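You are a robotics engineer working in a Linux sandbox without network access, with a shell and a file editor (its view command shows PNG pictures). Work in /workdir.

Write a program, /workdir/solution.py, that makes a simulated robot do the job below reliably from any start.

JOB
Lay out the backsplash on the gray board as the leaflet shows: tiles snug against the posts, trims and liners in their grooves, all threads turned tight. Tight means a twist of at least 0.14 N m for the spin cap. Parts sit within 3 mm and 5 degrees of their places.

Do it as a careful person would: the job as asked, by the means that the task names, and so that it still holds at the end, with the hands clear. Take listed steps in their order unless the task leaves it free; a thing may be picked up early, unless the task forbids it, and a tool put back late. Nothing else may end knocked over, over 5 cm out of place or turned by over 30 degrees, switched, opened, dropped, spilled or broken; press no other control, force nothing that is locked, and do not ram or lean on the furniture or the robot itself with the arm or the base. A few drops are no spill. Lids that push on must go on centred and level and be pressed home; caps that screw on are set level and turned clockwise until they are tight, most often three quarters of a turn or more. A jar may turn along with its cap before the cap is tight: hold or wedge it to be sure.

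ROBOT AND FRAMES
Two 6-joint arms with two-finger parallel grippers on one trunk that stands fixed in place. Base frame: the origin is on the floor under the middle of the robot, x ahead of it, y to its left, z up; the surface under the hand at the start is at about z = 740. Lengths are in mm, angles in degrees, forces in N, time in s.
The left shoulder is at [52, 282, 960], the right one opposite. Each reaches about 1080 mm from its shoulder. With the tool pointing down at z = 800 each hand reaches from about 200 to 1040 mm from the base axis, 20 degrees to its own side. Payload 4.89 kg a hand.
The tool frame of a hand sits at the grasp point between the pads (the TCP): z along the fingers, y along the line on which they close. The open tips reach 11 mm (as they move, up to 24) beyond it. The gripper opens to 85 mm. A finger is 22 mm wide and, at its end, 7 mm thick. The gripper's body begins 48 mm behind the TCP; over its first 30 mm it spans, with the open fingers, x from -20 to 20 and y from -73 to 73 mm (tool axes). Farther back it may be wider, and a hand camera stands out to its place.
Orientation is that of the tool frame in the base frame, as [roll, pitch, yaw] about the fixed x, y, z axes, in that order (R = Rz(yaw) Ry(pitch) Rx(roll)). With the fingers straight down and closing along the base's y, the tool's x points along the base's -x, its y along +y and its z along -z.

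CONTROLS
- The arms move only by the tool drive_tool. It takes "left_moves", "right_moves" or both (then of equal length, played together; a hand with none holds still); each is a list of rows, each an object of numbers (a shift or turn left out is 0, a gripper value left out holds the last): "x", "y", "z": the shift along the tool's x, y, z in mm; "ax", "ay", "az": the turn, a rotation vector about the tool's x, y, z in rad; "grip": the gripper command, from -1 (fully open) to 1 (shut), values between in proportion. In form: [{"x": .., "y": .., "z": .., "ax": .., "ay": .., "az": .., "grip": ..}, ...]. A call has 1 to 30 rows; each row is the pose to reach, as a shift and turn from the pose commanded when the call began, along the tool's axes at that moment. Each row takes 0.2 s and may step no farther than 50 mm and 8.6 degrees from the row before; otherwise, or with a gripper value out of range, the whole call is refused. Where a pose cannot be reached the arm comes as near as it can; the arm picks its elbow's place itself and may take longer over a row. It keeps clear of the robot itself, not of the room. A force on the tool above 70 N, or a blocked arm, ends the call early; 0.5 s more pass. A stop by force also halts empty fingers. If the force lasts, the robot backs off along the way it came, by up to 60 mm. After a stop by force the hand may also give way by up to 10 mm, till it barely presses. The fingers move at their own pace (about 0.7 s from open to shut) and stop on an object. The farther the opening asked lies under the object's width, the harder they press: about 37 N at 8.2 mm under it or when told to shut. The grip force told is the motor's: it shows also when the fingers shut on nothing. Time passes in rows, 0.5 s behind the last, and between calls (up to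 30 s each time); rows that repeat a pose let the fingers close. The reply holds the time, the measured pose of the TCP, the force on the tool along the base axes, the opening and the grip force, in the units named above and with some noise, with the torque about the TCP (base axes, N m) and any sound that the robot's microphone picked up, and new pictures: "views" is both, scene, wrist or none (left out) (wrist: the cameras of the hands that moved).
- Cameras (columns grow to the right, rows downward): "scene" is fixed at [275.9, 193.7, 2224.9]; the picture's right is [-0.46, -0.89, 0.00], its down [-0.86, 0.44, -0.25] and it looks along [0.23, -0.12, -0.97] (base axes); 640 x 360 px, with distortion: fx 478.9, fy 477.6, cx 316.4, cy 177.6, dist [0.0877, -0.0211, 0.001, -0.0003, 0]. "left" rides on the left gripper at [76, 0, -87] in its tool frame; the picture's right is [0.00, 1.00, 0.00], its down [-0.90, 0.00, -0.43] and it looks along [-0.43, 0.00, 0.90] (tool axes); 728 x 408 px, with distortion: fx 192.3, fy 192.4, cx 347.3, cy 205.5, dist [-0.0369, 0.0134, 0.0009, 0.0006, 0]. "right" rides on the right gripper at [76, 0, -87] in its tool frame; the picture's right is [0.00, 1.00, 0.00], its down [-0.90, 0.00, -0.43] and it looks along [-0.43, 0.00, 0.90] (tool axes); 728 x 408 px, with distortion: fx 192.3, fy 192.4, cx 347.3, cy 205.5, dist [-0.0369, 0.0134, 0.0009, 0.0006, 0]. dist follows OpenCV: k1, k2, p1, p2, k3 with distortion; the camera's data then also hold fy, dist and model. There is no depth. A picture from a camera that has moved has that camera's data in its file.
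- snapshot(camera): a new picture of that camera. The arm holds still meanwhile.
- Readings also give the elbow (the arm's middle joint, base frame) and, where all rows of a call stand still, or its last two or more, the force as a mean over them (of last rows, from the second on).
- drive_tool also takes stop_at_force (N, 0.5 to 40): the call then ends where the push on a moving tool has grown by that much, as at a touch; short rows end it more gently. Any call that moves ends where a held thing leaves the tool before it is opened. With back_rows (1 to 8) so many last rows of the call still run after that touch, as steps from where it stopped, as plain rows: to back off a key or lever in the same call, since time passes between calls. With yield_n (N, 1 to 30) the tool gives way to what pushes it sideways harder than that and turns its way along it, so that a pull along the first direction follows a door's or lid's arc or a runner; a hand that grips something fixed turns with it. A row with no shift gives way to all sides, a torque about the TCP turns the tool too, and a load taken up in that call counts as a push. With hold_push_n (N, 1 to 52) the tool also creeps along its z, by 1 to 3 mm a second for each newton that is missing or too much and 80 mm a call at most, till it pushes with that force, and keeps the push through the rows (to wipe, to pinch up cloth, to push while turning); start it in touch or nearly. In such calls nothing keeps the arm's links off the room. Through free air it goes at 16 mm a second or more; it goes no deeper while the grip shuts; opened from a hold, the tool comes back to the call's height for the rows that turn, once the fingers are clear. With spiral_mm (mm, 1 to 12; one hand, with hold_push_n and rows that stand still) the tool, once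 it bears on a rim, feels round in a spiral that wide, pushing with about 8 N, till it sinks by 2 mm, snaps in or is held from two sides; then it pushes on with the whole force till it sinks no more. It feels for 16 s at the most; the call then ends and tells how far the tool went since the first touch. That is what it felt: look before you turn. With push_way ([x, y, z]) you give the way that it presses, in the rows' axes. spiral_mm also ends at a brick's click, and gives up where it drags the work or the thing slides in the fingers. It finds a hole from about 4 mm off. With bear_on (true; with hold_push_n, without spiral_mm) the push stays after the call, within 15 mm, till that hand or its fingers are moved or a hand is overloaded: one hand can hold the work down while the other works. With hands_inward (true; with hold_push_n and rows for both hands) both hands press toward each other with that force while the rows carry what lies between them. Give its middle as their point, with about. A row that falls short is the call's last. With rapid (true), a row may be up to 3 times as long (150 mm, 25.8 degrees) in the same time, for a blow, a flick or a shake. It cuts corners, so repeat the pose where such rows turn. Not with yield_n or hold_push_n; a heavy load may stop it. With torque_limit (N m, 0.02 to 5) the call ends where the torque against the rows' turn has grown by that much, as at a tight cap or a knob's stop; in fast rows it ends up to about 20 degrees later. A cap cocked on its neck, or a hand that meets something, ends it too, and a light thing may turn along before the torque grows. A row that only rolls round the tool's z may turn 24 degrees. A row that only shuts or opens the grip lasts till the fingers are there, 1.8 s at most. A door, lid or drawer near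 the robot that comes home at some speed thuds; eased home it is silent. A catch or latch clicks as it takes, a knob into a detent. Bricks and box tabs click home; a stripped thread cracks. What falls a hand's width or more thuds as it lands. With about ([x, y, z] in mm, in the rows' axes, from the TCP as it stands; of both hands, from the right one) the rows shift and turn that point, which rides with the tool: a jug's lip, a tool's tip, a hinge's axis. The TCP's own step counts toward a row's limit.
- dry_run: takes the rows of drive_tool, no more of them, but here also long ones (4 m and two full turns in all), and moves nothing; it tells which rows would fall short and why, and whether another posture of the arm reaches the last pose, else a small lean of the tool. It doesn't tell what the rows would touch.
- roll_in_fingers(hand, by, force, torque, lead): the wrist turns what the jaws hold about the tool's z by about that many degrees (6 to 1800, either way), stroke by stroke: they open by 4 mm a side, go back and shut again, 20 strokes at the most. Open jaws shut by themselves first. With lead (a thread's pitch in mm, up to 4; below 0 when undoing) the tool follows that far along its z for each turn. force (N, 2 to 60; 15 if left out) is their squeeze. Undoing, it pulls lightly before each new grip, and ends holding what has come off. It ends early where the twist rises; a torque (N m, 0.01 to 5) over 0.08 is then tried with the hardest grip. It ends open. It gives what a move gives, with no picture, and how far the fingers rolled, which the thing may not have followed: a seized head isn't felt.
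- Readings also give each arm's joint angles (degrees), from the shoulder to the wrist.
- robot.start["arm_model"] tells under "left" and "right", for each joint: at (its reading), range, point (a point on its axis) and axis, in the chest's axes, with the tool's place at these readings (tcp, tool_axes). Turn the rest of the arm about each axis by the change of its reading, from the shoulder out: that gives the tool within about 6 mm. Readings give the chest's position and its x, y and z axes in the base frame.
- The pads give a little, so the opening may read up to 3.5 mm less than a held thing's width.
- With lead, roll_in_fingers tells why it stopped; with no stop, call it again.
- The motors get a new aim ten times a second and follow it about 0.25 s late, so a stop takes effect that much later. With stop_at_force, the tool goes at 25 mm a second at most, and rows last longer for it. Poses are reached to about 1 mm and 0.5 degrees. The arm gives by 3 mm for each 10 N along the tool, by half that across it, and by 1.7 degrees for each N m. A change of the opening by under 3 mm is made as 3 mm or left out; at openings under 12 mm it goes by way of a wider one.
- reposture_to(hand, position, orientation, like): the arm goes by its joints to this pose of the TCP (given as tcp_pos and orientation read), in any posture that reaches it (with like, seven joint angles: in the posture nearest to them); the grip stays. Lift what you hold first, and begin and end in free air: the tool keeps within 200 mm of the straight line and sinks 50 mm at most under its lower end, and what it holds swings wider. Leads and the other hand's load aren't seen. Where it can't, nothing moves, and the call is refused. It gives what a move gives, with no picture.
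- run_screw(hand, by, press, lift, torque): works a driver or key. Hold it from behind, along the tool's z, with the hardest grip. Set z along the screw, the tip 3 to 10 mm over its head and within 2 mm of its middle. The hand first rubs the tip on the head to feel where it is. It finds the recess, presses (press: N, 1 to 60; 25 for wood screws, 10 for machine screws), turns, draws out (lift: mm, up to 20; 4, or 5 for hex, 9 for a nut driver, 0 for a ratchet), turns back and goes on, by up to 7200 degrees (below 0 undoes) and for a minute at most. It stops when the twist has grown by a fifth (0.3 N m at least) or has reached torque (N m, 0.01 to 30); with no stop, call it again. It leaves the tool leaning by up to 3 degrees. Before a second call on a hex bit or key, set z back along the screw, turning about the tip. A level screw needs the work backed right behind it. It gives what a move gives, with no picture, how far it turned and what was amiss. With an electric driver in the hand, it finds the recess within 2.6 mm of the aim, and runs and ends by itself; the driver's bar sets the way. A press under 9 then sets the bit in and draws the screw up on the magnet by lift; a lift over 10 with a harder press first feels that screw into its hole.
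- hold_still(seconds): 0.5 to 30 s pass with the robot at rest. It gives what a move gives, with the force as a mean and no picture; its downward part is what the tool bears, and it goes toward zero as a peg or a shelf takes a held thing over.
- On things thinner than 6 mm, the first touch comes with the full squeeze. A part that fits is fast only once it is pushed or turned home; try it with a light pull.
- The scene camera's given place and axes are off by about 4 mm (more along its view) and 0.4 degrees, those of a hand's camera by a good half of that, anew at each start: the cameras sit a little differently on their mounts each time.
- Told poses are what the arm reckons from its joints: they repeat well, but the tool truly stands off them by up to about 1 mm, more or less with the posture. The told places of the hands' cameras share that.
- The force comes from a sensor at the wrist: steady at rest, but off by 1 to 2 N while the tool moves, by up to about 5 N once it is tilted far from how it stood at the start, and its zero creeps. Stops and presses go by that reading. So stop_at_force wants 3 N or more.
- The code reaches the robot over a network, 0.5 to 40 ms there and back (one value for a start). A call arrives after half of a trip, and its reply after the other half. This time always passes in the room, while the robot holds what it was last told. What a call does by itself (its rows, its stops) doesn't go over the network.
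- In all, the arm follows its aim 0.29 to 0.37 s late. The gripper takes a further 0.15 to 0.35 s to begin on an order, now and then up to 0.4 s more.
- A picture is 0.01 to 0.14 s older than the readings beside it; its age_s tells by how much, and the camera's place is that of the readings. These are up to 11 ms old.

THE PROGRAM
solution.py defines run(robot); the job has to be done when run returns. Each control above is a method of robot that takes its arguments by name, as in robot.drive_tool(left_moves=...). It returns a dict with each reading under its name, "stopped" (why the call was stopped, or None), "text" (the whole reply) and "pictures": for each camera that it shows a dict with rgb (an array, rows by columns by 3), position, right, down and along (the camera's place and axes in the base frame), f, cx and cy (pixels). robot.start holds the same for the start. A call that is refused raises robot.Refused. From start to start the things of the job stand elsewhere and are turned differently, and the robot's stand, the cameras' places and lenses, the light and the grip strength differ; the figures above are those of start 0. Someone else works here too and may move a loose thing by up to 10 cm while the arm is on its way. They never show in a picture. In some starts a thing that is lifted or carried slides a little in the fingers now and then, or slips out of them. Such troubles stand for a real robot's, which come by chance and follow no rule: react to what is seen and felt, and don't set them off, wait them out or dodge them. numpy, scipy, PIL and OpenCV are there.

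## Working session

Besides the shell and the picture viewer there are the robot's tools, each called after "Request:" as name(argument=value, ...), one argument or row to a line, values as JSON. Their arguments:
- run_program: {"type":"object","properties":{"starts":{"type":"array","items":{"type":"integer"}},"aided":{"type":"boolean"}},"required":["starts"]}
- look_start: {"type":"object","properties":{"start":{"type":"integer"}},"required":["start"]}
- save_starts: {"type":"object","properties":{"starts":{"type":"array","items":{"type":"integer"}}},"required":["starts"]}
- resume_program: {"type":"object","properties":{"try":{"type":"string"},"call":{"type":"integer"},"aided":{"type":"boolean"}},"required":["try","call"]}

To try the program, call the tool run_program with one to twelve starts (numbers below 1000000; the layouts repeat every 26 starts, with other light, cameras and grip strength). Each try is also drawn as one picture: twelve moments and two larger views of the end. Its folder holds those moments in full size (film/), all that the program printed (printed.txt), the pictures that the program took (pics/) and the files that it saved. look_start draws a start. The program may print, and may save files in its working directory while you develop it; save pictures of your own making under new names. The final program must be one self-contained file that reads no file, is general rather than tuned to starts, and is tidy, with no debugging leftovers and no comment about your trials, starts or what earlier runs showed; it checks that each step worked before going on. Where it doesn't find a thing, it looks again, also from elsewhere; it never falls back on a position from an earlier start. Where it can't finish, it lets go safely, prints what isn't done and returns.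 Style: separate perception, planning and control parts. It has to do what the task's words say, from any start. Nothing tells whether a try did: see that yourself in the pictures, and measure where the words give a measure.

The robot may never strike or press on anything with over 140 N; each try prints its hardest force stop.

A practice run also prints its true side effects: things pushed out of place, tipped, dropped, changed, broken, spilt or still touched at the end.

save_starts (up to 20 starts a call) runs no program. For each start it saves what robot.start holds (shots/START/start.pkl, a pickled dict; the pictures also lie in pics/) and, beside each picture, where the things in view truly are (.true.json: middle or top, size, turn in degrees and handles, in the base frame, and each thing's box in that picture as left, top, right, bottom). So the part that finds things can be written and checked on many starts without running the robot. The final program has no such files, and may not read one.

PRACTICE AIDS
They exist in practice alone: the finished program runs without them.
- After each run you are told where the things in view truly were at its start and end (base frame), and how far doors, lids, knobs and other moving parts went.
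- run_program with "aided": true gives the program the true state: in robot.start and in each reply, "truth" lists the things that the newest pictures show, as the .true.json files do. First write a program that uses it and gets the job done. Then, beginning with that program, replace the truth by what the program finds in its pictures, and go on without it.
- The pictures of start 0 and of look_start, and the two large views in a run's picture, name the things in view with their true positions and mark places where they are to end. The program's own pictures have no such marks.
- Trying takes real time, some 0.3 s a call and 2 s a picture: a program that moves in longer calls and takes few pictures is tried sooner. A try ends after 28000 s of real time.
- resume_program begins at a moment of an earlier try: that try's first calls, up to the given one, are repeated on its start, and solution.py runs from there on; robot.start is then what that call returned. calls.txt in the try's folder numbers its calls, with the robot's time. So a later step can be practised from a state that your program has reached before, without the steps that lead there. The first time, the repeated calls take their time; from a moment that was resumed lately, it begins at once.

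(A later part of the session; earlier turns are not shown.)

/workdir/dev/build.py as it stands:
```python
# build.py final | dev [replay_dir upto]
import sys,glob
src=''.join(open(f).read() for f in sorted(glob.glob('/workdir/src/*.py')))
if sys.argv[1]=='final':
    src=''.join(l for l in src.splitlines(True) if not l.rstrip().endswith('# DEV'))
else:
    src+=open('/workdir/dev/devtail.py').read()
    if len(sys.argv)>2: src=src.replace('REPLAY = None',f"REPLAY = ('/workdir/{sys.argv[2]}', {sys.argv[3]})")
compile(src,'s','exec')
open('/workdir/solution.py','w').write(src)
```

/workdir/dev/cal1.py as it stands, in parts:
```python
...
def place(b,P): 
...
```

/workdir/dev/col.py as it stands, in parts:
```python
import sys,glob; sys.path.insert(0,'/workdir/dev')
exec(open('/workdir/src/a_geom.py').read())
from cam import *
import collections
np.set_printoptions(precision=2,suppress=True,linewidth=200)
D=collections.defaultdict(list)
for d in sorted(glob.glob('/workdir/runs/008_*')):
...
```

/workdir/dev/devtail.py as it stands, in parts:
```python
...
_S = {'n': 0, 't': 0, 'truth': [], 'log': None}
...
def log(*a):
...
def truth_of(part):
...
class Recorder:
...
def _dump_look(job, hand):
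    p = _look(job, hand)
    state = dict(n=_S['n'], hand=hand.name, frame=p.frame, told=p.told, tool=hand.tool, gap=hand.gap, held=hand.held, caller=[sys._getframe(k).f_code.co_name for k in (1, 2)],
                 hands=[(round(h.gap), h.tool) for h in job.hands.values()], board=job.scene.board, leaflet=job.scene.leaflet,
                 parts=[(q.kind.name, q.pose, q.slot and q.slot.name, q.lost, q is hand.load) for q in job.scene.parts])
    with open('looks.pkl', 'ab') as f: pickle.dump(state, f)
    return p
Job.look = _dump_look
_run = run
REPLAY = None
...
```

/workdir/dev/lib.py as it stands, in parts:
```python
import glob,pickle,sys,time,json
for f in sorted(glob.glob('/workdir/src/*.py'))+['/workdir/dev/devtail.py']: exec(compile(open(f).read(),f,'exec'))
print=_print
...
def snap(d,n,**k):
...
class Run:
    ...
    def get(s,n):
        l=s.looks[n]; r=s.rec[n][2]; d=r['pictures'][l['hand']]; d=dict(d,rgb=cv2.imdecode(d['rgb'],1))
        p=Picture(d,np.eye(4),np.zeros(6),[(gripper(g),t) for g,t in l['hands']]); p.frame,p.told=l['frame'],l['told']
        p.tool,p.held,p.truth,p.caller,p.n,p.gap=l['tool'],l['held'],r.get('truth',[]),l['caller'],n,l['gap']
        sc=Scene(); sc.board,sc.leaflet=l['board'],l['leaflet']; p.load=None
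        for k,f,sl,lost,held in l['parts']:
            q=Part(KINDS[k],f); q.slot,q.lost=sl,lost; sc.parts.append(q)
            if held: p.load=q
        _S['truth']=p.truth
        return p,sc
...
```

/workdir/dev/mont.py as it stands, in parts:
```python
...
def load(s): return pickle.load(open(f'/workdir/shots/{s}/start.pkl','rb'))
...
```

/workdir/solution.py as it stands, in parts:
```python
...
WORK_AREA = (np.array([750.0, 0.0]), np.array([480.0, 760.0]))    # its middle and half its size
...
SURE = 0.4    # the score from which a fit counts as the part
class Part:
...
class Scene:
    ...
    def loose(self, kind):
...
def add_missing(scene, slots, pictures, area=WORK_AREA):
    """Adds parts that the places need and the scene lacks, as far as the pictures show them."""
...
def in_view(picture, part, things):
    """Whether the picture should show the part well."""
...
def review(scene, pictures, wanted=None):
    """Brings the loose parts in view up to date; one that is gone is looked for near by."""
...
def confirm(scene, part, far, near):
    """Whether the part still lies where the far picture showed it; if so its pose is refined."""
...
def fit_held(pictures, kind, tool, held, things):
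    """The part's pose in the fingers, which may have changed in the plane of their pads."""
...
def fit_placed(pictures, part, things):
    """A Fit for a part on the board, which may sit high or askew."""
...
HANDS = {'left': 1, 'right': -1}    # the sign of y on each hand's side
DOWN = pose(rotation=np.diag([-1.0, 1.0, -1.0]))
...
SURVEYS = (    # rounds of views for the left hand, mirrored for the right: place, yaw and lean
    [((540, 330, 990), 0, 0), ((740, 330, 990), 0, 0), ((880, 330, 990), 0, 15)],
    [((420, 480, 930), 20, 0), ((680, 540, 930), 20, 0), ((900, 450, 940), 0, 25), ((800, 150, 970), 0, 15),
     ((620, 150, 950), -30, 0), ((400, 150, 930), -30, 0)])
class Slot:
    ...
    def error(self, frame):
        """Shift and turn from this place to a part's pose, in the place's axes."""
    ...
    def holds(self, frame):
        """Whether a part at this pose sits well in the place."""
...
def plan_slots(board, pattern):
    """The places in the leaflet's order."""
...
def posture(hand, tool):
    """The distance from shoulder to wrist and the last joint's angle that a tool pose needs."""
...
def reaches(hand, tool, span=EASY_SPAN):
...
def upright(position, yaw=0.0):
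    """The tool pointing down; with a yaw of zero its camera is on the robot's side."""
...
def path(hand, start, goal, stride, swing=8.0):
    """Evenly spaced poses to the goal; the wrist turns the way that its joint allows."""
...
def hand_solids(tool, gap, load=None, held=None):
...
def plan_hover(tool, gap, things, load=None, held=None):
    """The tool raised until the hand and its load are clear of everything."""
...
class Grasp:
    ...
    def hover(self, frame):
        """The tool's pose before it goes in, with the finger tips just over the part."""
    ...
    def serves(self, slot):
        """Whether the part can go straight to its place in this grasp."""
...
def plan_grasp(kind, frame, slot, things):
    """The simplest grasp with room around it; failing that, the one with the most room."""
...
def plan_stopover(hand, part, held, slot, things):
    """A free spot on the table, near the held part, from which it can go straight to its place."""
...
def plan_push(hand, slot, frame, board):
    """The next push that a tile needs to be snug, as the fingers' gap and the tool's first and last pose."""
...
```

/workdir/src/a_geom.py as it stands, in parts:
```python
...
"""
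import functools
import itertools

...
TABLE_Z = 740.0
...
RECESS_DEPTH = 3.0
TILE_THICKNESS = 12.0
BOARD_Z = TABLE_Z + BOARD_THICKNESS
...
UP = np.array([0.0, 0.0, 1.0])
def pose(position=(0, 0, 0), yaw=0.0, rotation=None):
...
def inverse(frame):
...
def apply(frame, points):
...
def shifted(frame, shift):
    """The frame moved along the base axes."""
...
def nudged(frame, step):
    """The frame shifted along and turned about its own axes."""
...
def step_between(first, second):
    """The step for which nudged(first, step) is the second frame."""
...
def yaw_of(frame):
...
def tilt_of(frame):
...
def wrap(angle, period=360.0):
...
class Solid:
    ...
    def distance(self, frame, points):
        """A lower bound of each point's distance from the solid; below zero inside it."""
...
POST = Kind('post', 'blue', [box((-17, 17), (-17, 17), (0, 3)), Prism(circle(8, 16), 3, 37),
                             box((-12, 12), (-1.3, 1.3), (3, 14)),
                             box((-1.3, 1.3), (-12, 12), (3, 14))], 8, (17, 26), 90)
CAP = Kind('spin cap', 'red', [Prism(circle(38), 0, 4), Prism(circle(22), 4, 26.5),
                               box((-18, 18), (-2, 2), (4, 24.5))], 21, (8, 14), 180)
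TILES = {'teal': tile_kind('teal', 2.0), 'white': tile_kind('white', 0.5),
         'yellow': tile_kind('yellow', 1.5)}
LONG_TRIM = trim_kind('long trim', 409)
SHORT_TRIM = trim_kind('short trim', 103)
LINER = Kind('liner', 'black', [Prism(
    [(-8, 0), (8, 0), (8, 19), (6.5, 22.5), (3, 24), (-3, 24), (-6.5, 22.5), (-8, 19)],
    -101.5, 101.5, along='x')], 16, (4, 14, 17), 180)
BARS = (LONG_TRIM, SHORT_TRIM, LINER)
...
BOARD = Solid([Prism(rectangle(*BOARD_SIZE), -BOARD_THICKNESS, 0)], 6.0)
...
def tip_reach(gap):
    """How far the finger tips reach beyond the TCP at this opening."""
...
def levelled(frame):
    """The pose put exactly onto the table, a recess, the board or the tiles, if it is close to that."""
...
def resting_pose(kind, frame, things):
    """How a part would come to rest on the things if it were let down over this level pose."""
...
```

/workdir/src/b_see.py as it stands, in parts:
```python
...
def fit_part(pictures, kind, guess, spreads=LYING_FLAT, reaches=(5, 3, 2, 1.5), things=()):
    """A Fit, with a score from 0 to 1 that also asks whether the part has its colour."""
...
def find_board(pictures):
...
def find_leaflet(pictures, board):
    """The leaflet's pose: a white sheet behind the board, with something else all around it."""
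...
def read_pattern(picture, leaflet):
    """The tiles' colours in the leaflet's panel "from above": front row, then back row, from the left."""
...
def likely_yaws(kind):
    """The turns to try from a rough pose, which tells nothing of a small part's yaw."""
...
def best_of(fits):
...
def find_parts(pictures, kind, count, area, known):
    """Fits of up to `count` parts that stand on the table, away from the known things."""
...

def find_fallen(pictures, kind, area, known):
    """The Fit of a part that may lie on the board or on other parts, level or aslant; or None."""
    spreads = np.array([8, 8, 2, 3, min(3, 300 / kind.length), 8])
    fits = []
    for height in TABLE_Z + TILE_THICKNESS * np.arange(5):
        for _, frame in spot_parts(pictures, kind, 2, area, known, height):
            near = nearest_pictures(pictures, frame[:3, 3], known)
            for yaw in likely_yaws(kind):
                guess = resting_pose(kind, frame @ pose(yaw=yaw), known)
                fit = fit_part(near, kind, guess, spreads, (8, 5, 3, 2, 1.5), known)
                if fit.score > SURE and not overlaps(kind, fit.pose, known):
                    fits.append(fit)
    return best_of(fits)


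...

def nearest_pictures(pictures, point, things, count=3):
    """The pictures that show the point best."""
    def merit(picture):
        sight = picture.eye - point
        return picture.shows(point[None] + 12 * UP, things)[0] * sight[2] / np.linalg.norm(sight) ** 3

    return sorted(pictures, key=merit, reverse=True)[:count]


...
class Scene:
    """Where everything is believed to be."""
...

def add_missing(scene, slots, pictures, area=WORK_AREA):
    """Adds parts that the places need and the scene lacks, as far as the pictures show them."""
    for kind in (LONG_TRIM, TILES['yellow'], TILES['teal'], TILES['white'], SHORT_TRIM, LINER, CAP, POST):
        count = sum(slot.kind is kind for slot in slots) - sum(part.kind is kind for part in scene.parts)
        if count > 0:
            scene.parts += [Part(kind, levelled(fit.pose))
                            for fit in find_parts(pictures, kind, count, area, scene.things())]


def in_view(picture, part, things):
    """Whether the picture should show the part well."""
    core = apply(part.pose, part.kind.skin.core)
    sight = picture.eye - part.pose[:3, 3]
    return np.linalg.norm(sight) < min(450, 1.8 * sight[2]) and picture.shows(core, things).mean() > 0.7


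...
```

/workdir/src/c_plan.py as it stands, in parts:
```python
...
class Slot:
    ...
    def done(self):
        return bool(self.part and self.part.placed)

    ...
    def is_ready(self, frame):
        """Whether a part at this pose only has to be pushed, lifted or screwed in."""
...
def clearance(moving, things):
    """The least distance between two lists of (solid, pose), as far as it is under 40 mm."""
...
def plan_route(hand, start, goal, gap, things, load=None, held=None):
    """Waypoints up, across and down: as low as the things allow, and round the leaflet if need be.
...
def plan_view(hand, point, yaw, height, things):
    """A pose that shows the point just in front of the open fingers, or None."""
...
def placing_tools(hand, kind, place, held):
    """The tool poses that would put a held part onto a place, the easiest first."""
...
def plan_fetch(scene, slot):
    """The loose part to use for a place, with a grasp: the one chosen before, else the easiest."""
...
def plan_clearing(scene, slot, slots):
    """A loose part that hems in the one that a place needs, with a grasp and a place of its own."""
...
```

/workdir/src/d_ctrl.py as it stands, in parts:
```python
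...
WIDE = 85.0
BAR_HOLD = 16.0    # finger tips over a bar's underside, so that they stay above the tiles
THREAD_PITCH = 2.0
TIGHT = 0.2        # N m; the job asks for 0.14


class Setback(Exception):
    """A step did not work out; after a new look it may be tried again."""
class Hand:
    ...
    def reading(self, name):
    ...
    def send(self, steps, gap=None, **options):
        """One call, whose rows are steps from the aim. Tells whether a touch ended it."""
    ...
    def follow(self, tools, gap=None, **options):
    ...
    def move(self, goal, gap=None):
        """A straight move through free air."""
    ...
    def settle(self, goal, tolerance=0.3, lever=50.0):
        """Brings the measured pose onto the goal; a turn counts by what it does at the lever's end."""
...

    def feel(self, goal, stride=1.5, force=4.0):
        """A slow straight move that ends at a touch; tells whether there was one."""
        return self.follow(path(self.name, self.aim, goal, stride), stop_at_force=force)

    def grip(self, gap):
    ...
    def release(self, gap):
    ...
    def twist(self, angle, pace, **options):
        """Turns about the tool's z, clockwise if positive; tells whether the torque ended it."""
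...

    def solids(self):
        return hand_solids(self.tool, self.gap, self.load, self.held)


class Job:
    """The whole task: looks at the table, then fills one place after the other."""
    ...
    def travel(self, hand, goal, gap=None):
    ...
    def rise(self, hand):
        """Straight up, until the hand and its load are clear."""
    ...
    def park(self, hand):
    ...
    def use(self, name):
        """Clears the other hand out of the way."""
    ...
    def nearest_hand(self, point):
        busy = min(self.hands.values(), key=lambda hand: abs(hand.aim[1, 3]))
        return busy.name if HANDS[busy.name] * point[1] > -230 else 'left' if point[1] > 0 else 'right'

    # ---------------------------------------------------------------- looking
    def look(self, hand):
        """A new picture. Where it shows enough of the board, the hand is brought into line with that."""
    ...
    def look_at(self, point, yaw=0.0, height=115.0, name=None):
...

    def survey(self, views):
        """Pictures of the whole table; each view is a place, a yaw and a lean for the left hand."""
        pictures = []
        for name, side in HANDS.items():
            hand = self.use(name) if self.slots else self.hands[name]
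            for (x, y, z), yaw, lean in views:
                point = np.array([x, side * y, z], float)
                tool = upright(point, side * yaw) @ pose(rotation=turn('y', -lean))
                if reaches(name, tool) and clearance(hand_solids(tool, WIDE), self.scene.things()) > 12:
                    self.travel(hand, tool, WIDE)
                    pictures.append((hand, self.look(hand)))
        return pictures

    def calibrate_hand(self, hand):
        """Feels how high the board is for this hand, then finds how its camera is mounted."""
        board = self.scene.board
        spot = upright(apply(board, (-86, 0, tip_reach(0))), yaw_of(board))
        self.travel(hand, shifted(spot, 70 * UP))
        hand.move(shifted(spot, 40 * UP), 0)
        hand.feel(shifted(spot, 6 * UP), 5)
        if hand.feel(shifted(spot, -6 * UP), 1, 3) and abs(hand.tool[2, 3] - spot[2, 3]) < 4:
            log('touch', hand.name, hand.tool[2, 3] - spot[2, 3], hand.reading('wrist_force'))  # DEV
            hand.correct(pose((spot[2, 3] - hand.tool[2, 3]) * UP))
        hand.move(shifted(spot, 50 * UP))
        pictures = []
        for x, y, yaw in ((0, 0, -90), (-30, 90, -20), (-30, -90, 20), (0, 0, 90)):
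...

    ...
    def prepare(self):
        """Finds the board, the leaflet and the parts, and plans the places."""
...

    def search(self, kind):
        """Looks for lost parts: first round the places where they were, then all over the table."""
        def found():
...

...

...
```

```bash
cd /workdir && python3 - <<'E'
f='src/d_ctrl.py'
t=open(f).read()
t=t.replace("BAR_HOLD = 16.0    # finger tips over a bar's underside, so that they stay above the tiles\n","")
t=t.replace("TIGHT = 0.2        # N m; the job asks for 0.14\n","TIGHT = 0.25    # N m; the job asks for 0.14\n")
t=t.replace('''    def feel(self, goal, stride=1.5, force=4.0):
        """A slow straight move that ends at a touch; tells whether there was one."""
        return self.follow(path(self.name, self.aim, goal, stride), stop_at_force=force)
''','''    def feel(self, *goals, stride=1.5, force=4.0):
        """Slow straight moves that end at a touch; tells whether there was one."""
        legs = zip((self.aim, *goals), goals)
        return self.follow([tool for leg in legs for tool in path(self.name, *leg, stride)], stop_at_force=force)
''')
t=t.replace('''
    def solids(self):
        return hand_solids(self.tool, self.gap, self.load, self.held)
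''','')
t=t.replace("hand.feel(shifted(spot, 6 * UP), 5)","hand.feel(shifted(spot, 6 * UP), stride=5)").replace("hand.feel(shifted(spot, -6 * UP), 1, 3)","hand.feel(shifted(spot, -6 * UP), stride=1, force=3)")
t=t.replace('''    def survey(self, views):''','''    def look_over(self, part, name, yaw, height):
        """A picture of a part; the long trim only fits in from high up and crosswise."""
        if part.kind is LONG_TRIM:
            yaw, height = wrap(yaw_of(part.pose) + 90, 180), 150
        return self.look_at(part.pose[:3, 3], yaw, height, name)

    def survey(self, views):''')
a=t.index("    def search(self, kind):")
t=t[:a]+'''    def trace(self, part):
        """Looks from three sides at the place where a part was lost, and finds it there if it can."""
        point, pictures = np.r_[part.pose[:2, 3], BOARD_Z], []
        name = self.nearest_hand(point)
        for yaw in (-70, 0, 70):
            with contextlib.suppress(Setback):
                pictures.append(self.look_at(point, yaw, 140 + part.kind.length / 8, name))
        if pictures:
            self.find_again(part, pictures, (point[:2], 170 + part.kind.length / 2))
            review(self.scene, pictures)

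    def find_again(self, part, pictures, area):
        fit = find_fallen(pictures, part.kind, area, self.scene.things())
        if fit:
            part.pose, part.lost = levelled(fit.pose), False
        log('traced', part.kind.name, fit and (fit.pose[:3, 3], round(tilt_of(fit.pose)), round(fit.score, 2)), truth_of(part))  # DEV

    def search(self, kind):
        """Looks for the lost parts where they were last; for the kind that is needed, all over the table."""
        for part in self.scene.parts:
            if part.lost:
                self.trace(part)
        for views in SURVEYS:
            if self.scene.loose(kind) and not any(part.lost for part in self.scene.parts):
                return
            pictures = [picture for _, picture in self.survey(views)]
            review(self.scene, pictures)
            for part in self.scene.parts:
                if part.lost:
                    self.find_again(part, pictures, WORK_AREA)
            add_missing(self.scene, self.slots, pictures)
        self.scene.parts = [part for part in self.scene.parts if not part.lost]
        if not self.scene.loose(kind):
            raise Setback(f'no {kind.name} was found')

    def inspect(self, hand, slot):
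        """Lifts the hand off the part that it has just moved, and looks how that lies."""
        part = slot.part
        self.rise(hand)
        picture = self.look_over(part, hand.name, yaw_of(hand.aim @ DOWN), 75)
        fit = fit_placed([picture], part, self.scene.things(part))
        part.pose, part.lost = fit.pose, fit.score < SURE
        log('inspect', round(fit.score, 2), slot.error(fit.pose), truth_of(part))  # DEV
        if part.lost:
            raise Setback(f'the {part.kind.name} is not where it was put')

    def audit(self):
        """Looks over the board; a part that no longer sits in its place counts as lost."""
        pictures = [self.look_at(apply(self.scene.board, (0, y, 0)), 0, 130) for y in (110, -110)]
        for slot in self.slots:
            part, things = slot.part, self.scene.things(slot.part)
            if slot.done and any(in_view(picture, part, things) for picture in pictures):
                fit = fit_placed(pictures, part, things)
                log('audit', slot.name, round(fit.score, 2), slot.error(fit.pose), truth_of(part))  # DEV
                if fit.score < SURE or not slot.holds(fit.pose):
                    closer = [self.look_over(part, None, yaw, 90) for yaw in (-45, 45)]
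                    fit = fit_placed(closer, part, things)
                    log('   closer', round(fit.score, 2), slot.error(fit.pose), truth_of(part))  # DEV
                    part.pose, part.lost = fit.pose, fit.score < 0.75 * SURE
                    part.placed = not part.lost and slot.holds(fit.pose)

    # ---------------------------------------------------------------- taking a part and setting it down

    def approach(self, part, grasp, slot):
        """Brings the open hand over the part, looking from afar and from near by. Returns the grasp."""
        for _ in range(4):
            hand = self.hands[grasp.hand]
            far = self.look_over(part, hand.name, yaw_of(grasp.tool(part.pose) @ DOWN), 115)
            review(self.scene, [far], part)
            if part.lost:
                raise Setback(f'the {part.kind.name} is not where it was')
            grasp = plan_grasp(part.kind, part.pose, slot, self.scene.things(part))
            if grasp is None:
                raise Setback(f'the {part.kind.name} cannot be gripped')
            if grasp.hand == hand.name:
                self.travel(hand, shifted(grasp.hover(part.pose), 4 * UP), grasp.gap)
                if confirm(self.scene, part, far, self.look(hand)):
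                    return grasp
        raise Setback(f'the {part.kind.name} does not stay in sight')

    def take(self, part, grasp, slot):
        """Grips the part and lifts it just off its ground. Returns the hand and the grasp that it used."""
        grasp = self.approach(part, grasp, slot)
        hand, kind, tool = self.hands[grasp.hand], part.kind, grasp.tool(part.pose)
        log('take', kind.name, hand.name, part.pose[:3, 3], round(yaw_of(part.pose)), 'gap', grasp.gap, 'height', grasp.height, 'lean', round(180 - tilt_of(tool)), truth_of(part))  # DEV
        hand.settle(grasp.hover(part.pose), 0.6)
        if hand.feel(tool, stride=5, force=5) and step_between(hand.tool, tool)[2] > 2:
            hand.move(grasp.hover(part.pose))
            raise Setback(f'the fingers met something beside the {kind.name}')
        hand.grip(0)
        log('gripped', hand.gap, step_between(hand.tool, tool), hand.reading('wrist_force'))  # DEV
        if not -4.5 < hand.gap - kind.grip_width < 2.5:
            hand.grip(grasp.gap)
            hand.move(grasp.hover(part.pose))
            raise Setback(f'the fingers missed the {kind.name}')
        hand.load, hand.held = part, shifted(grasp.held, step_between(hand.tool, tool)[:3] * [1, 0, 1])
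        return hand, grasp

    def carry(self, hand, place):
        """Brings the load over a place. Returns the tool's pose for setting it down there."""
        part, things = hand.load, self.scene.things(hand.load)
        tools = placing_tools(hand.name, part.kind, place, hand.held)
        if not tools:
            raise Setback(f'the place for the {part.kind.name} is out of reach')
        self.rise(hand)
        self.travel(hand, plan_hover(tools[0], hand.gap, things, part, hand.held))
        return tools[0]

    def line_up(self, hand, place, slides=SLIDES):
        """Looks how the load sits in the fingers. Returns the tool's pose for putting it onto the place."""
        part, picture = hand.load, self.look(hand)
        before = hand.held  # DEV
        hand.held = fit_held(picture, part.kind, hand.tool, hand.held, self.scene.things(part), slides)
        part.pose = hand.tool @ hand.held
        log('held', step_between(before, hand.held), truth_of(part))  # DEV
        tools = [place @ pose(yaw=yaw) @ inverse(hand.held) for yaw in range(0, 360, part.kind.period)]
        return min(tools, key=lambda tool: np.linalg.norm(step_between(hand.tool, tool)[3:]))

    def lower(self, hand, goal, level=0.0, force=4.0):
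        """Down to just over the level of the first touch, then on by feel. Returns the height over the goal."""
        hand.settle(shifted(goal, (hand.tool[2, 3] - goal[2, 3]) * UP), 1.0)
        if not hand.feel(shifted(goal, (level + 3) * UP), stride=4, force=force):
            hand.settle(shifted(goal, (level + 3) * UP), 0.3, max(50, hand.load.kind.length / 2))
            hand.feel(shifted(goal, -3 * UP), force=force)
        log('lowered', step_between(goal, hand.tool), hand.reading('wrist_force'), hand.reading('wrist_torque'))  # DEV
        return hand.tool[2, 3] - goal[2, 3]

    def set_down(self, hand, place, goal):
        """Lowers the load onto a level place and lets go. A firm touch levels a bar that hangs askew."""
        part = hand.load
        if self.lower(hand, goal, force=8 if part.kind in BARS else 4) > 8:
            raise Setback(f'something is in the way of the {part.kind.name}')
        hand.release(part.kind.grip_width + (6 if part.kind in TILES.values() else 10))
        part.pose = pose((*part.pose[:2, 3], place[2, 3]), yaw_of(part.pose))
        hand.move(hand.aim @ pose((0, 0, -15 - part.kind.height / 2)))

    def set_aside(self, hand, slot):
        """Puts the load down on a free spot of the table."""
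        part = hand.load
        spot = plan_stopover(hand.name, part, hand.held, slot, self.scene.things(part))
        if spot is None:
            raise Setback(f'no free spot for the {part.kind.name}')
        self.rise(hand)
        goal = spot @ inverse(hand.held)
        self.travel(hand, plan_hover(goal, hand.gap, self.scene.things(part), part, hand.held))
        self.set_down(hand, spot, goal)
        self.rise(hand)

    # ---------------------------------------------------------------- putting a part in its place

    def bring(self, slot, grasp):
        """Fetches the part to its landing, or to a spot from which it can be taken there."""
        hand, grasp = self.take(slot.part, grasp, slot)
        if not grasp.serves(slot):
            self.set_aside(hand, slot)
        elif slot.kind is CAP:
            self.start_thread(hand, slot)
            self.tighten(hand, slot)
        elif slot.kind in TILES.values():
            self.carry(hand, slot.landing)
            self.set_down(hand, slot.landing, self.line_up(hand, slot.landing))
            self.inspect(hand, slot)
        else:
            self.set_down(hand, slot.landing, self.carry(hand, slot.landing))
            self.rise(hand)

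    def rub_in(self, hand, goal, length, width):
        """Rubs round an ellipse with a light push, till the load drops in. Returns the height left."""
        sway = np.degrees(min(1.2 * width / hand.load.kind.length, 0.06))
        pressed = shifted(goal, (hand.tool[2, 3] - goal[2, 3] - 2) * UP)
        hand.follow([pressed] + [nudged(pressed, np.r_[length * np.cos(angle), width * np.sin(angle), 0,
                                                       0, 0, sway * np.sin(2 * angle)])
                                 for angle in np.linspace(0, 2 * np.pi, 9)] + [pressed])
        hand.move(shifted(hand.tool, 0.5 * UP))
        hand.feel(shifted(hand.aim, (goal[2, 3] - 3 - hand.aim[2, 3]) * UP))
        log('rubbed', length, step_between(goal, hand.tool), hand.reading('wrist_force'), hand.reading('wrist_torque'))  # DEV
        return hand.tool[2, 3] - goal[2, 3]

    def insert(self, slot, grasp):
        """Lifts a post or a bar from its landing into its recess, and feels that it has gone down."""
        part = slot.part
        hand, _ = self.take(part, grasp, slot)
        hand.move(shifted(hand.aim, 4 * UP))
        goal = self.line_up(hand, slot.pose, slides=())
        height = self.lower(hand, goal, RECESS_DEPTH)
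        for width in (1.0, 1.5, 2.2):
            if 0.8 < height < 7:
                height = self.rub_in(hand, goal, width * (1 if part.kind is POST else 1.7), width)
        if height > 0.8:
            hand.move(shifted(hand.aim, 7 * UP))
            self.set_down(hand, slot.landing, self.line_up(hand, slot.landing, slides=()))
            raise Setback(f'the {part.kind.name} did not go in')
        hand.release(part.kind.grip_width + 10)
        self.inspect(hand, slot)
        part.placed = slot.holds(part.pose)

    def push_home(self, slot):
        """Pushes a tile against the posts with the sides of the fingers, until it is seen to be snug."""
        part, board = slot.part, self.scene.board
        for _ in range(4):
            if plan_push('left', slot, part.pose, board) is None or not slot.is_ready(part.pose):
                break
            hand = self.use(self.nearest_hand(slot.pose[:3, 3]))
            gap, (first, *rest) = plan_push(hand.name, slot, part.pose, board)
            self.travel(hand, plan_hover(first, gap + 6, self.scene.things()), gap)
            if not hand.feel(first, stride=5, force=5):
                hand.settle(first)
                hand.feel(*rest, force=10)
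                log('pushed', step_between(rest[-1], hand.tool), hand.reading('wrist_force'))  # DEV
                back = rest[-1][:3, 0] * np.sign(rest[-1][:3, 0] @ (first - rest[-1])[:3, 3])
                part.pose = shifted(slot.pose, back * max(0, back @ (hand.tool - rest[-1])[:3, 3] - 1))
                hand.move(shifted(hand.aim, 4 * back))
            self.inspect(hand, slot)
        part.placed = slot.holds(part.pose)

    def start_thread(self, hand, slot):
        """Sets the cap that the hand holds over its post's stem, down to where the thread begins."""
        stem_top = POST.height - RECESS_DEPTH - TILE_THICKNESS
        for _ in range(3):
            self.carry(hand, slot.pose)
            goal = self.line_up(hand, slot.pose)
            height = self.lower(hand, goal, stem_top)
            for radius in (0.8, 1.4, 2.2):
                if stem_top - 8 < height < stem_top + 8:
                    height = self.rub_in(hand, goal, radius, radius)
            if height <= stem_top - 8:
                return
            hand.held = shifted(hand.held, [0, 0, np.clip(height - stem_top + 0.5, -3, 7)])
        raise Setback(f'the {slot.name} does not go onto its post')

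    def tighten(self, hand, slot):
        """Turns the cap between the fingers clockwise, half a turn at a time, until it bears the twist."""
        part, hand.load = hand.load, None
        level = slot.pose[:3, 3] + (CAP.pinch_heights[0] + tip_reach(CAP.grip_width)) * UP
        height = np.clip(part.pose[2, 3] - slot.pose[2, 3], 0.5, THREAD_START)
        try:
            for _ in range(12):
                yaw = yaw_of(hand.tool @ DOWN)
                hand.send([np.r_[0, 0, -2, 0, 0, 0]], 48)
                if posture(hand.name, hand.tool)[1] > 35:
                    hand.twist(-180, 23)
                    hand.aim, yaw = hand.tool, yaw + 180
                hand.settle(upright(level + height * UP, yaw), 0.6)
                hand.grip(0)
                if abs(hand.gap - CAP.grip_width) > 4:
                    raise Setback(f'the {slot.name} is not between the fingers')
                angle = min(130 - posture(hand.name, hand.tool)[1], 200)
                height = max(height - THREAD_PITCH * angle / 360, 0.5)
                if hand.twist(angle, 8, torque_limit=0.1, hold_push_n=4) and hand.twist(30, 1.5, torque_limit=0.3):
                    hand.twist(2, 2)
                    log('tight?', hand.reading('wrist_torque'), hand.tool[2, 3] - level[2], hand.gap)  # DEV
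                    if hand.reading('wrist_torque')[2] > TIGHT:
                        hand.twist(-2, 2)
                        break
                log('stroke', round(angle), hand.tool[:3, 3] - level, hand.reading('wrist_torque'), hand.gap)  # DEV
            else:
                raise Setback(f'the {slot.name} does not get tight')
        finally:
            part.pose = pose(slot.pose[:3, 3] + (height - 0.5) * UP, yaw_of(hand.tool @ hand.held))
            hand.grip(48)
        part.pose[2, 3] = slot.pose[2, 3]
        self.inspect(hand, slot)
        part.placed = slot.holds(part.pose)

    # ---------------------------------------------------------------- the job as a whole

    def advance(self, slot):
        """Takes the next step toward filling a place, by where its part is seen to lie."""
        if any(part.lost for part in self.scene.parts) or not self.scene.loose(slot.kind):
            self.search(slot.kind)
        chosen = slot.part in self.scene.loose(slot.kind)
        if chosen and slot.kind in TILES.values() and slot.is_ready(slot.part.pose):
            return self.push_home(slot)
        if chosen and slot.kind is not CAP and slot.holds(slot.part.pose):
            slot.part.placed = True
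            return
        part, grasp = plan_fetch(self.scene, slot)
        if part is None:
            return self.clear_way(slot)
        slot.part = part
        if not slot.is_ready(part.pose) or slot.kind in TILES.values():
            self.bring(slot, grasp)
        elif slot.kind is CAP:
            self.tighten(self.take(part, grasp, slot)[0], slot)
        else:
            self.insert(slot, grasp)

    def clear_way(self, slot):
        """Sets aside a part that leaves the fingers no room round the one that is needed."""
        plan = plan_clearing(self.scene, slot, self.slots)
        if plan is None:
            for part in self.scene.loose(slot.kind):
                part.lost = True
            raise Setback(f'no {slot.kind.name} can be gripped')
        self.set_aside(self.take(*plan)[0], plan[2])

    def recover(self, slot):
        """After a setback: empties the hands and lifts them clear."""
        for hand in self.hands.values():
            with contextlib.suppress(Setback):
                self.rise(hand)
                if hand.load:
                    self.set_aside(hand, slot)

    def fill(self, slot):
        for _ in range(16):
            log('==', slot.name)  # DEV
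            try:
                self.advance(slot)
            except Setback as setback:
                print(f'{slot.name}: {setback}')
                self.recover(slot)
            if slot.done:
                return
        raise Setback(f'the {slot.name} could not be fitted')

    def work(self):
        """Fills the places in their order, and looks over the board after each sort of part."""
        for last in (TILES.values(), [LINER]):
            count = max(index for index, slot in enumerate(self.slots) if slot.kind in last) + 1
            for _ in range(3):
                for slot in self.slots[:count]:
                    if not slot.done:
                        self.fill(slot)
                self.audit()
                if all(slot.done for slot in self.slots[:count]):
                    break

    def finish(self):
        """Leaves the hands empty and clear, and tells what is not done."""
        for hand in self.hands.values():
            with contextlib.suppress(Setback):
                if hand.load:
                    hand.feel(shifted(hand.aim, -150 * UP), stride=4)
                    hand.release(hand.gap + 10)
                self.rise(hand)
                self.park(hand)
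        missing = [slot.name for slot in self.slots if not slot.done] if self.slots else ['the whole job']
        print('Not done: ' + ', '.join(missing) if missing else 'Done.')


def run(robot):
    job = Job(robot)
    try:
        job.prepare()
        job.work()
    except Setback as setback:
        print(f'Giving up: {setback}')
    job.finish()
'''
t=t.replace("THREAD_PITCH = 2.0\n","THREAD_PITCH = 2.0\nTHREAD_START = 6.5    # how high over the tiles a cap rests before it is turned\nSLIDES = [(x, 0, z) for z in (3, 6, 0) for x in (0, 4, -4) if x or z]    # how a load may shift in the fingers\n")
t=t.replace('''        busy = min(self.hands.values(), key=lambda hand: abs(hand.aim[1, 3]))
        return busy.name if HANDS[busy.name] * point[1] > -230 else 'left' if point[1] > 0 else 'right'
''','''        """The hand that is at work if it reaches round the point with ease, else the one on that side."""
        busy = min(self.hands.values(), key=lambda hand: abs(hand.aim[1, 3]))
        beyond = upright(np.r_[point[:2], BOARD_Z + 60] + [50, -60 * HANDS[busy.name], 0])
        return busy.name if reaches(busy.name, beyond) else 'left' if point[1] > 0 else 'right'
''')
open(f,'w').write(t)
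g='src/a_geom.py'; t=open(g).read(); open(g,'w').write(t.replace("import functools\n","import contextlib\nimport functools\n"))
E
cat > /tmp/edit.py <<'E'
f='/workdir/dev/devtail.py'
t=open(f).read()
t=t.replace("q.slot and q.slot.name, q.lost","q.placed, q.lost")
a=t.index("_run = run")
t=t[:a]+'''_KINDS = {k.name: k for k in [POST, CAP, *TILES.values(), *BARS]}
class _P(pickle.Pickler):
    def persistent_id(s, o):
        return 'K' + o.name if isinstance(o, Kind) else 'R' if isinstance(o, Recorder) else None
class _U(pickle.Unpickler):
    def persistent_load(s, i): return _KINDS[i[1:]] if i[0] == 'K' else s.robot
    def find_class(s, m, n): return globals()[n] if n in ('Job', 'Hand', 'Scene', 'Slot', 'Part') else super().find_class(m, n)
def _state(job):
    parts = [(q.kind.name, q.pose, q.placed, q.lost) for q in job.scene.parts]
    return dict(board=job.scene.board, leaflet=job.scene.leaflet, parts=parts, pattern=[s.kind.colour for s in job.slots[3:11]],
                slots=[job.scene.parts.index(s.part) if s.part in job.scene.parts else None for s in job.slots],
                hands={n: dict(anchor=h.anchor, mount=h.mount, aim=h.aim, held=h.held, load=job.scene.parts.index(h.load) if h.load else None,
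                               readings={k: v for k, v in h.readings.items() if k not in ('pictures', 'truth')}) for n, h in job.hands.items()})
def _restore(job, st):
    job.scene.board, job.scene.leaflet = st['board'], st['leaflet']
    for k, f, placed, lost in st['parts']:
        q = Part(_KINDS[k], f); q.placed, q.lost = placed, lost; job.scene.parts.append(q)
    job.slots = plan_slots(job.scene.board, st['pattern'])
    for s, i in zip(job.slots, st['slots']): s.part = None if i is None else job.scene.parts[i]
    for n, h in job.hands.items():
        h.__dict__.update(st['hands'][n]); h.load = None if h.load is None else job.scene.parts[h.load]
_advance = Job.advance
def _dump_advance(job, slot):
    with open('states.pkl', 'ab') as f: pickle.dump((_S['n'], _state(job)), f)
    return _advance(job, slot)
Job.advance = _dump_advance
_run = run
RESUME = None
def run(robot):
    _S['log'] = open('log.txt', 'w')
    if RESUME:
        with open(RESUME[0] + '/states.pkl', 'rb') as f:
            while True:
                n, st = pickle.load(f)
                if n == RESUME[1]: break
        Job.prepare = lambda job: _restore(job, st)
    if os.path.exists('/workdir/dev/hook.py'): exec(open('/workdir/dev/hook.py').read(), globals())
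    _run(Recorder(robot))
'''
a=t.index("class _P("); b=t.index("def _state(")
t=t[:a]+t[b:]
open(f,'w').write(t)
f='/workdir/dev/build.py'; t=open(f).read(); open(f,'w').write(t.replace("REPLAY","RESUME"))
f='/workdir/dev/lib.py'; t=open(f).read(); open(f,'w').write(t.replace("q.slot,q.lost=sl,lost","q.placed,q.lost=bool(sl),lost"))
E
python3 /tmp/edit.py && python3 dev/build.py dev && python3 -m pyflakes solution.py 2>&1 | head; cat dev/t5.py
```

```text
python3.13: No module named pyflakes
from lib import *
for s in map(int,sys.argv[1:]):
    t0=time.time();ps=[snap(f'runs/008_start{s}',n)[0] for n in ['sv%d'%k for k in range(6)]+['mid','leaf']]
    sc=Scene();sc.board=find_board(ps[:6]);sc.leaflet=find_leaflet(ps,sc.board)
    slots=plan_slots(sc.board,read_pattern(ps[-1],sc.leaflet))
    add_missing(sc,slots,ps)
    out=[];t0=time.time()
    for sl in slots:
        p=min(sc.loose(sl.kind),key=lambda p:np.linalg.norm(p.pose[:3,3]-sl.pose[:3,3]))
        th=sc.things(p);g=plan_grasp(p.kind,p.pose,sl,th)
        if g is None: out.append(sl.name+' NOGRASP');continue
        v=plan_view(g.hand,p.pose[:3,3],yaw_of(g.tool(p.pose)@DOWN),115,th)
        if v is None: out.append(sl.name+' NOVIEW')
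        elif not plan_route(g.hand,v,shifted(g.hover(p.pose),4*UP),g.gap,sc.things()): out.append(sl.name+' NOROUTE to hover')
        t=g.tool(p.pose);w=p.kind.grip_width;st=plan_hover(t,w,th,p,g.held)
        if not g.serves(sl):
            so=plan_stopover(g.hand,p,g.held,sl,th)
            r=so is not None and plan_route(g.hand,st,plan_hover(so@inverse(g.held),w,th,p,g.held),w,th,p,g.held)
            out.append(f"{sl.name}{p.pose[:2,3].round()} {g.hand[0]} lean {180-tilt_of(t):.0f} roll {np.degrees(np.arcsin(t[2,1])):.0f} gap {g.gap} h {g.height:.0f} -> {None if so is None else so[:2,3]} {r and len(r)}")
        else:
            held=shifted(g.held,[0,0,BAR_HOLD-g.height]) if p.kind in BARS else g.held
            goal=plan_hover(landing_tools(g.hand,sl,held)[0],w,th,p,held)
            r=plan_route(g.hand,plan_hover(p.pose@inverse(held),w,th,p,held),goal,w,th,p,held)
            if not r or g.gap<p.kind.grip_width+22 or len(r)>3 or g.height!=p.kind.pinch_heights[0]: out.append(f"{sl.name} gap {g.gap} h {g.height} route {r and len(r)}")
        p.pose=sl.pose;sl.assign(p)
    print(s,len(sc.parts),round(time.time()-t0),'\n   '+'\n   '.join(out))
```

```bash
cd /workdir && cat > dev/ed.py <<'E'
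def sub(f, a, b):
    f='/workdir/src/'+{'a':'a_geom','b':'b_see','c':'c_plan','d':'d_ctrl'}[f]+'.py'
    s=open(f).read(); assert s.count(a)==1,(f,a,s.count(a))
    open(f,'w').write(s.replace(a,b))
def span(f, a, b, new):
    f='/workdir/src/'+{'a':'a_geom','b':'b_see','c':'c_plan','d':'d_ctrl'}[f]+'.py'
    s=open(f).read(); assert s.count(a)==1,(f,a,s.count(a))
    i=s.index(a); j=s.index(b,i+1) if b else len(s)
    open(f,'w').write(s[:i]+new+s[j:])
E
PYTHONDONTWRITEBYTECODE=1 python3 - <<'E'
import sys; sys.path.insert(0,'dev')
from ed import *
span('b',"def find_fallen(","def nearest_pictures(",'''def find_fallen(pictures, kind, area, known, guesses=()):
    """The Fit of a part that may lie on the board or on other parts, level or aslant; or None."""
    guesses = list(guesses)
    for height in TABLE_Z + TILE_THICKNESS * np.arange(5):
        guesses += [resting_pose(kind, frame @ pose(yaw=yaw), known) for yaw in likely_yaws(kind)
                    for _, frame in spot_parts(pictures, kind, 2, area, known, height)]
    spreads = np.array([8, 8, 2, 3, min(3, 300 / kind.length), 8])
    fits = [fit_part(nearest_pictures(pictures, guess[:3, 3], known), kind, guess, spreads, (8, 5, 3, 2, 1.5), known)
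            for guess in guesses]
    return best_of(fit for fit in fits if fit.score > SURE and not overlaps(kind, fit.pose, known))


def overlaps(kind, frame, things):
    core = apply(frame, kind.solid.core)
    return any((solid.distance(place, core) < -0.5).mean() > 0.3 for solid, place in things)


''')
sub('b',"""        guesses += [resting_pose(kind, frame @ pose(yaw=yaw), known) for yaw in likely_yaws(kind)
                    for _, frame in spot_parts(pictures, kind, 2, area, known, height)]""",
"""        guesses += [resting_pose(kind, frame @ pose(yaw=yaw), known)
                    for _, frame in spot_parts(pictures, kind, 2, area, known, height) for yaw in likely_yaws(kind)]""")
span('b',"def add_missing(","def in_view(",'''def shortfall(scene, slots, kind):
    """How many more parts of a kind the places need than the scene has."""
    return sum(slot.kind is kind for slot in slots) - sum(part.kind is kind for part in scene.parts)


def add_missing(scene, slots, pictures):
    """Adds parts that the places need and the scene lacks, as far as the pictures show them."""
    for kind in (LONG_TRIM, TILES['yellow'], TILES['teal'], TILES['white'], SHORT_TRIM, LINER, CAP, POST):
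        if shortfall(scene, slots, kind) > 0:
            fits = find_parts(pictures, kind, shortfall(scene, slots, kind), WORK_AREA, scene.things())
            scene.parts += [Part(kind, levelled(fit.pose)) for fit in fits]


''')
sub('c',"return bool(self.part and self.part.placed)","return bool(self.part and self.part.placed and self.holds(self.part.pose))")
span('d',"    def trace(self, part):","    def inspect(",'''    def trace(self, part):
        """Looks from three sides at the place where a part was lost, and finds it there if it can."""
        point, pictures = np.r_[part.pose[:2, 3], BOARD_Z], []
        name = self.nearest_hand(point)
        for yaw in (-70, 0, 70):
            with contextlib.suppress(Setback):
                pictures.append(self.look_at(point, yaw, 140 + part.kind.length / 8, name))
        guesses = [part.pose] + [slot.pose for slot in self.slots if slot.part is part]
        area = (point[:2], 170 + part.kind.length / 2)
        fit = pictures and find_fallen(pictures, part.kind, area, self.scene.things(), guesses)
        if fit:
            part.pose, part.lost = levelled(fit.pose), False
            review(self.scene, pictures)
        log('traced', part.kind.name, fit and (fit.pose[:3, 3], round(tilt_of(fit.pose)), round(fit.score, 2)), truth_of(part))  # DEV

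    def search(self, kind):
        """Looks for the lost parts where they were last; for the kind that is needed, all over the table."""
        scene, lost = self.scene, [part for part in self.scene.parts if part.lost]
        for part in lost:
            self.trace(part)
        if any(clearance([(part.kind.solid, part.pose)], [(BOARD, scene.board)]) < 30 for part in lost):
            self.audit()
        scene.parts = [part for part in scene.parts if part not in lost or not part.lost]
        for views in SURVEYS:
            if shortfall(scene, self.slots, kind) <= 0:
                return
            pictures = [picture for _, picture in self.survey(views)]
            review(scene, pictures)
            scene.parts = [part for part in scene.parts if not part.lost]
            add_missing(scene, self.slots, pictures)
            fit = shortfall(scene, self.slots, kind) > 0 and find_fallen(pictures, kind, WORK_AREA, scene.things())
            if fit:
                scene.parts.append(Part(kind, levelled(fit.pose)))
        if not scene.loose(kind):
            raise Setback(f'no {kind.name} was found')

''')
sub('d',"    def audit(self):",'''    def accept(self, slot):
        """Counts the part as placed if it was seen to sit well; otherwise it is looked for anew."""
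        slot.part.placed = slot.holds(slot.part.pose)
        if not slot.part.placed:
            slot.part.lost = True
            raise Setback(f'the {slot.kind.name} does not sit right')

    def audit(self):''')
s=open('src/d_ctrl.py').read(); s=s.replace("        part.placed = slot.holds(part.pose)\n","        self.accept(slot)\n"); open('src/d_ctrl.py','w').write(s)
sub('d',"yaw_of(grasp.tool(part.pose) @ DOWN), 115)","yaw_of(grasp.tool(part.pose) @ DOWN),\n                                 150 if part.kind in BARS else 115)")
sub('d','''        if any(part.lost for part in self.scene.parts) or not self.scene.loose(slot.kind):
            self.search(slot.kind)
''','''        if any(part.lost for part in self.scene.parts) or not self.scene.loose(slot.kind):
            return self.search(slot.kind)
''')
sub('d','''            slot.part.placed = True
            return
''','''            return self.accept(slot)
''')
span('d',"    def recover(self, slot):","    def finish(self):",'''    def recover(self, slot):
        """After a setback: empties the hands and lifts them clear, also of a part that has fallen."""
        for hand in self.hands.values():
            with contextlib.suppress(Setback):
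                if hand.load:
                    self.set_aside(hand, slot)
            with contextlib.suppress(Setback):
                if not hand.load and hand.aim[2, 3] < BOARD_Z + 100:
                    hand.move(shifted(hand.aim, 45 * UP))
                self.rise(hand)

    def work(self):
        """Fills the places in their order, and looks over the board after the tiles and at the end."""
        last_tile = [slot for slot in self.slots if slot.kind in TILES.values()][-1]
        steps = collections.Counter()
        while not all(slot.done for slot in self.slots):
            slot = next(slot for slot in self.slots if not slot.done)
            steps[slot] += 1
            if steps[slot] > 24:
                raise Setback(f'the {slot.name} could not be fitted')
            log('==', slot.name)  # DEV
            try:
                self.advance(slot)
                if slot.done and slot in (last_tile, self.slots[-1]):
                    self.audit()
            except Setback as setback:
                print(f'{slot.name}: {setback}')
                self.recover(slot)

''')
sub('a',"import contextlib\n","import collections\nimport contextlib\n")
E
cat > dev/t5.py <<'E'
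from lib import *
for s in map(int,sys.argv[1:]):
    t0=time.time();ps=[snap(f'runs/008_start{s}',n)[0] for n in ['sv%d'%k for k in range(6)]+['mid','leaf']]
    sc=Scene();sc.board=find_board(ps[:6]);sc.leaflet=find_leaflet(ps,sc.board)
    slots=plan_slots(sc.board,read_pattern(ps[-1],sc.leaflet))
    add_missing(sc,slots,ps)
    out=[];t0=time.time()
    for sl in slots:
      for step in range(4):
        p,g=plan_fetch(sc,sl);sl.part=p
        if g is None: out.append(sl.name+' NOGRASP');break
        th=sc.things(p)
        v=plan_view(g.hand,p.pose[:3,3],yaw_of(g.tool(p.pose)@DOWN),115,th)
        if v is None: out.append(sl.name+' NOVIEW')
        elif not plan_route(g.hand,v,shifted(g.hover(p.pose),4*UP),g.gap,sc.things()): out.append(sl.name+' NOROUTE to hover')
        t=g.tool(p.pose);w=p.kind.grip_width;st=plan_hover(t,w,th,p,g.held)
        if sl.is_ready(p.pose):
            if not g.square or g.gap<w+22: out.append(f'{sl.name} seat grasp {g.square} {g.gap}')
            break
        if not g.serves(sl):
            so=plan_stopover(g.hand,p,g.held,sl,th)
            r=so is not None and plan_route(g.hand,st,plan_hover(so@inverse(g.held),w,th,p,g.held),w,th,p,g.held)
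            out.append(f"{sl.name}{p.pose[:2,3].round()} {g.hand[0]} lean {180-tilt_of(t):.0f} roll {np.degrees(np.arcsin(t[2,1])):.0f} gap {g.gap} h {g.height:.0f} -> {None if so is None else so[:2,3]} {r and len(r)}")
            p.pose=so
        else:
            pt=placing_tools(g.hand,p.kind,sl.landing,g.held)[0]
            goal=plan_hover(pt,w,th,p,g.held)
            r=plan_route(g.hand,st,goal,w,th,p,g.held)
            c=clearance(hand_solids(pt,w+6),th)
            if not r or g.gap<p.kind.grip_width+22 or len(r)>3 or g.height!=p.kind.pinch_heights[0] or c<0.9: out.append(f"{sl.name} gap {g.gap} h {g.height} route {r and len(r)} c {c:.1f}")
            p.pose=sl.landing
            if p.kind is CAP or p.kind in TILES.values(): break
      p.pose=sl.pose;p.placed=True
    print(s,len(sc.parts),round(time.time()-t0),'\n   '+'\n   '.join(out))
E
python3 dev/build.py dev; python3 dev/t5.py 26 13 14 35 24 30 2 34 31 19 11 17
```

```text
26 19 19 
   right short trim[1037. -154.] r lean 32 roll 0 gap 34 h 20 -> [ 900. -240.] 3
13 19 15 
   right spin cap[ 965. -147.] r lean 16 roll 0 gap 43 h 11 -> [ 900. -210.] 3
   left short trim[1015.  401.] l lean 8 roll 0 gap 34 h 6 -> [900. 390.] 3
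   right short trim[ 993. -259.] r lean 8 roll 0 gap 34 h 6 -> [ 900. -270.] 3
14 19 26 
   front tile 2 (white) gap 64 h 2.0 route 2 c 3.2
   right short trim[1053.  258.] l lean 32 roll 0 gap 34 h 10 -> [660. 240.] 3
   right liner[938. -16.] r lean 12 roll -12 gap 38 h 8 -> [880. -60.] 3
35 19 16 
   right spin cap[1000. -278.] r lean 16 roll 0 gap 43 h 11 -> [ 900. -270.] 3
   left short trim[1013.  414.] l lean 16 roll 0 gap 34 h 7 -> [900. 420.] 3
   right short trim[1062. -352.] r lean 24 roll 0 gap 34 h 8 -> [ 900. -360.] 3
   long trim gap 26 h 4.0 route 3 c 4.1
24 19 23 
   middle spin cap gap 35 h 8.0 route 3 c 8.3
   right short trim[969. 191.] l lean 8 roll 0 gap 34 h 6 -> [680. 210.] 3
30 19 16 
   front tile 1 (teal) gap 64 h 2.0 route 2 c 3.2
   right spin cap[ 964. -226.] r lean 8 roll 0 gap 43 h 10 -> [ 900. -240.] 3
2 19 19 
   right spin cap[1029. -230.] r lean 24 roll 0 gap 43 h 12 -> [ 900. -240.] 3
   left short trim[971. 345.] l lean 8 roll 0 gap 34 h 6 -> [900. 360.] 3
   right short trim[1024. -400.] r lean 12 roll 12 gap 34 h 8 -> [ 900. -390.] 3
   long trim gap 34 h 14.0 route 3 c 7.9
   right liner[920. -82.] r lean 8 roll 0 gap 38 h 6 -> [880. -90.] 3
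34 19 21 
   left short trim[1008.  381.] l lean 12 roll -12 gap 34 h 8 -> [900. 390.] 3
   right short trim[1029. -322.] r lean 17 roll -6 gap 34 h 9 -> [ 900. -330.] 3
   long trim gap 34 h 14.0 route 3 c 7.9
   right liner[925. -68.] r lean 8 roll 0 gap 38 h 6 -> [880. -60.] 3
31 19 20 
   left spin cap gap 43 h 14.0 route 2 c 9.5
   left short trim[1009.  358.] l lean 8 roll 0 gap 34 h 6 -> [900. 360.] 3
   right short trim[1026. -289.] r lean 14 roll -12 gap 34 h 9 -> [ 900. -300.] 3
   long trim gap 34 h 14.0 route 3 c 7.9
   right liner[ 955. -104.] r lean 6 roll -6 gap 38 h 6 -> [ 900. -120.] 3
19 19 16 
   right short trim[1072. -242.] r lean 24 roll 0 gap 34 h 8 -> [ 900. -240.] 3
11 19 13 
   right spin cap[1071. -284.] r lean 32 roll 0 gap 43 h 14 -> [ 900. -300.] 3
   left short trim[996. 321.] l lean 8 roll 0 gap 34 h 6 -> [900. 330.] 3
   left liner gap 38 h 14.0 route 3 c 10.8
17 19 26 
   front tile 4 (yellow) gap 58 h 2.0 route 2 c 3.2
   right short trim[1068. -327.] r lean 24 roll 0 gap 34 h 8 -> [ 900. -330.] 3
   right liner[920.  51.] l lean 6 roll 6 gap 38 h 6 -> [880.  60.] 1
```

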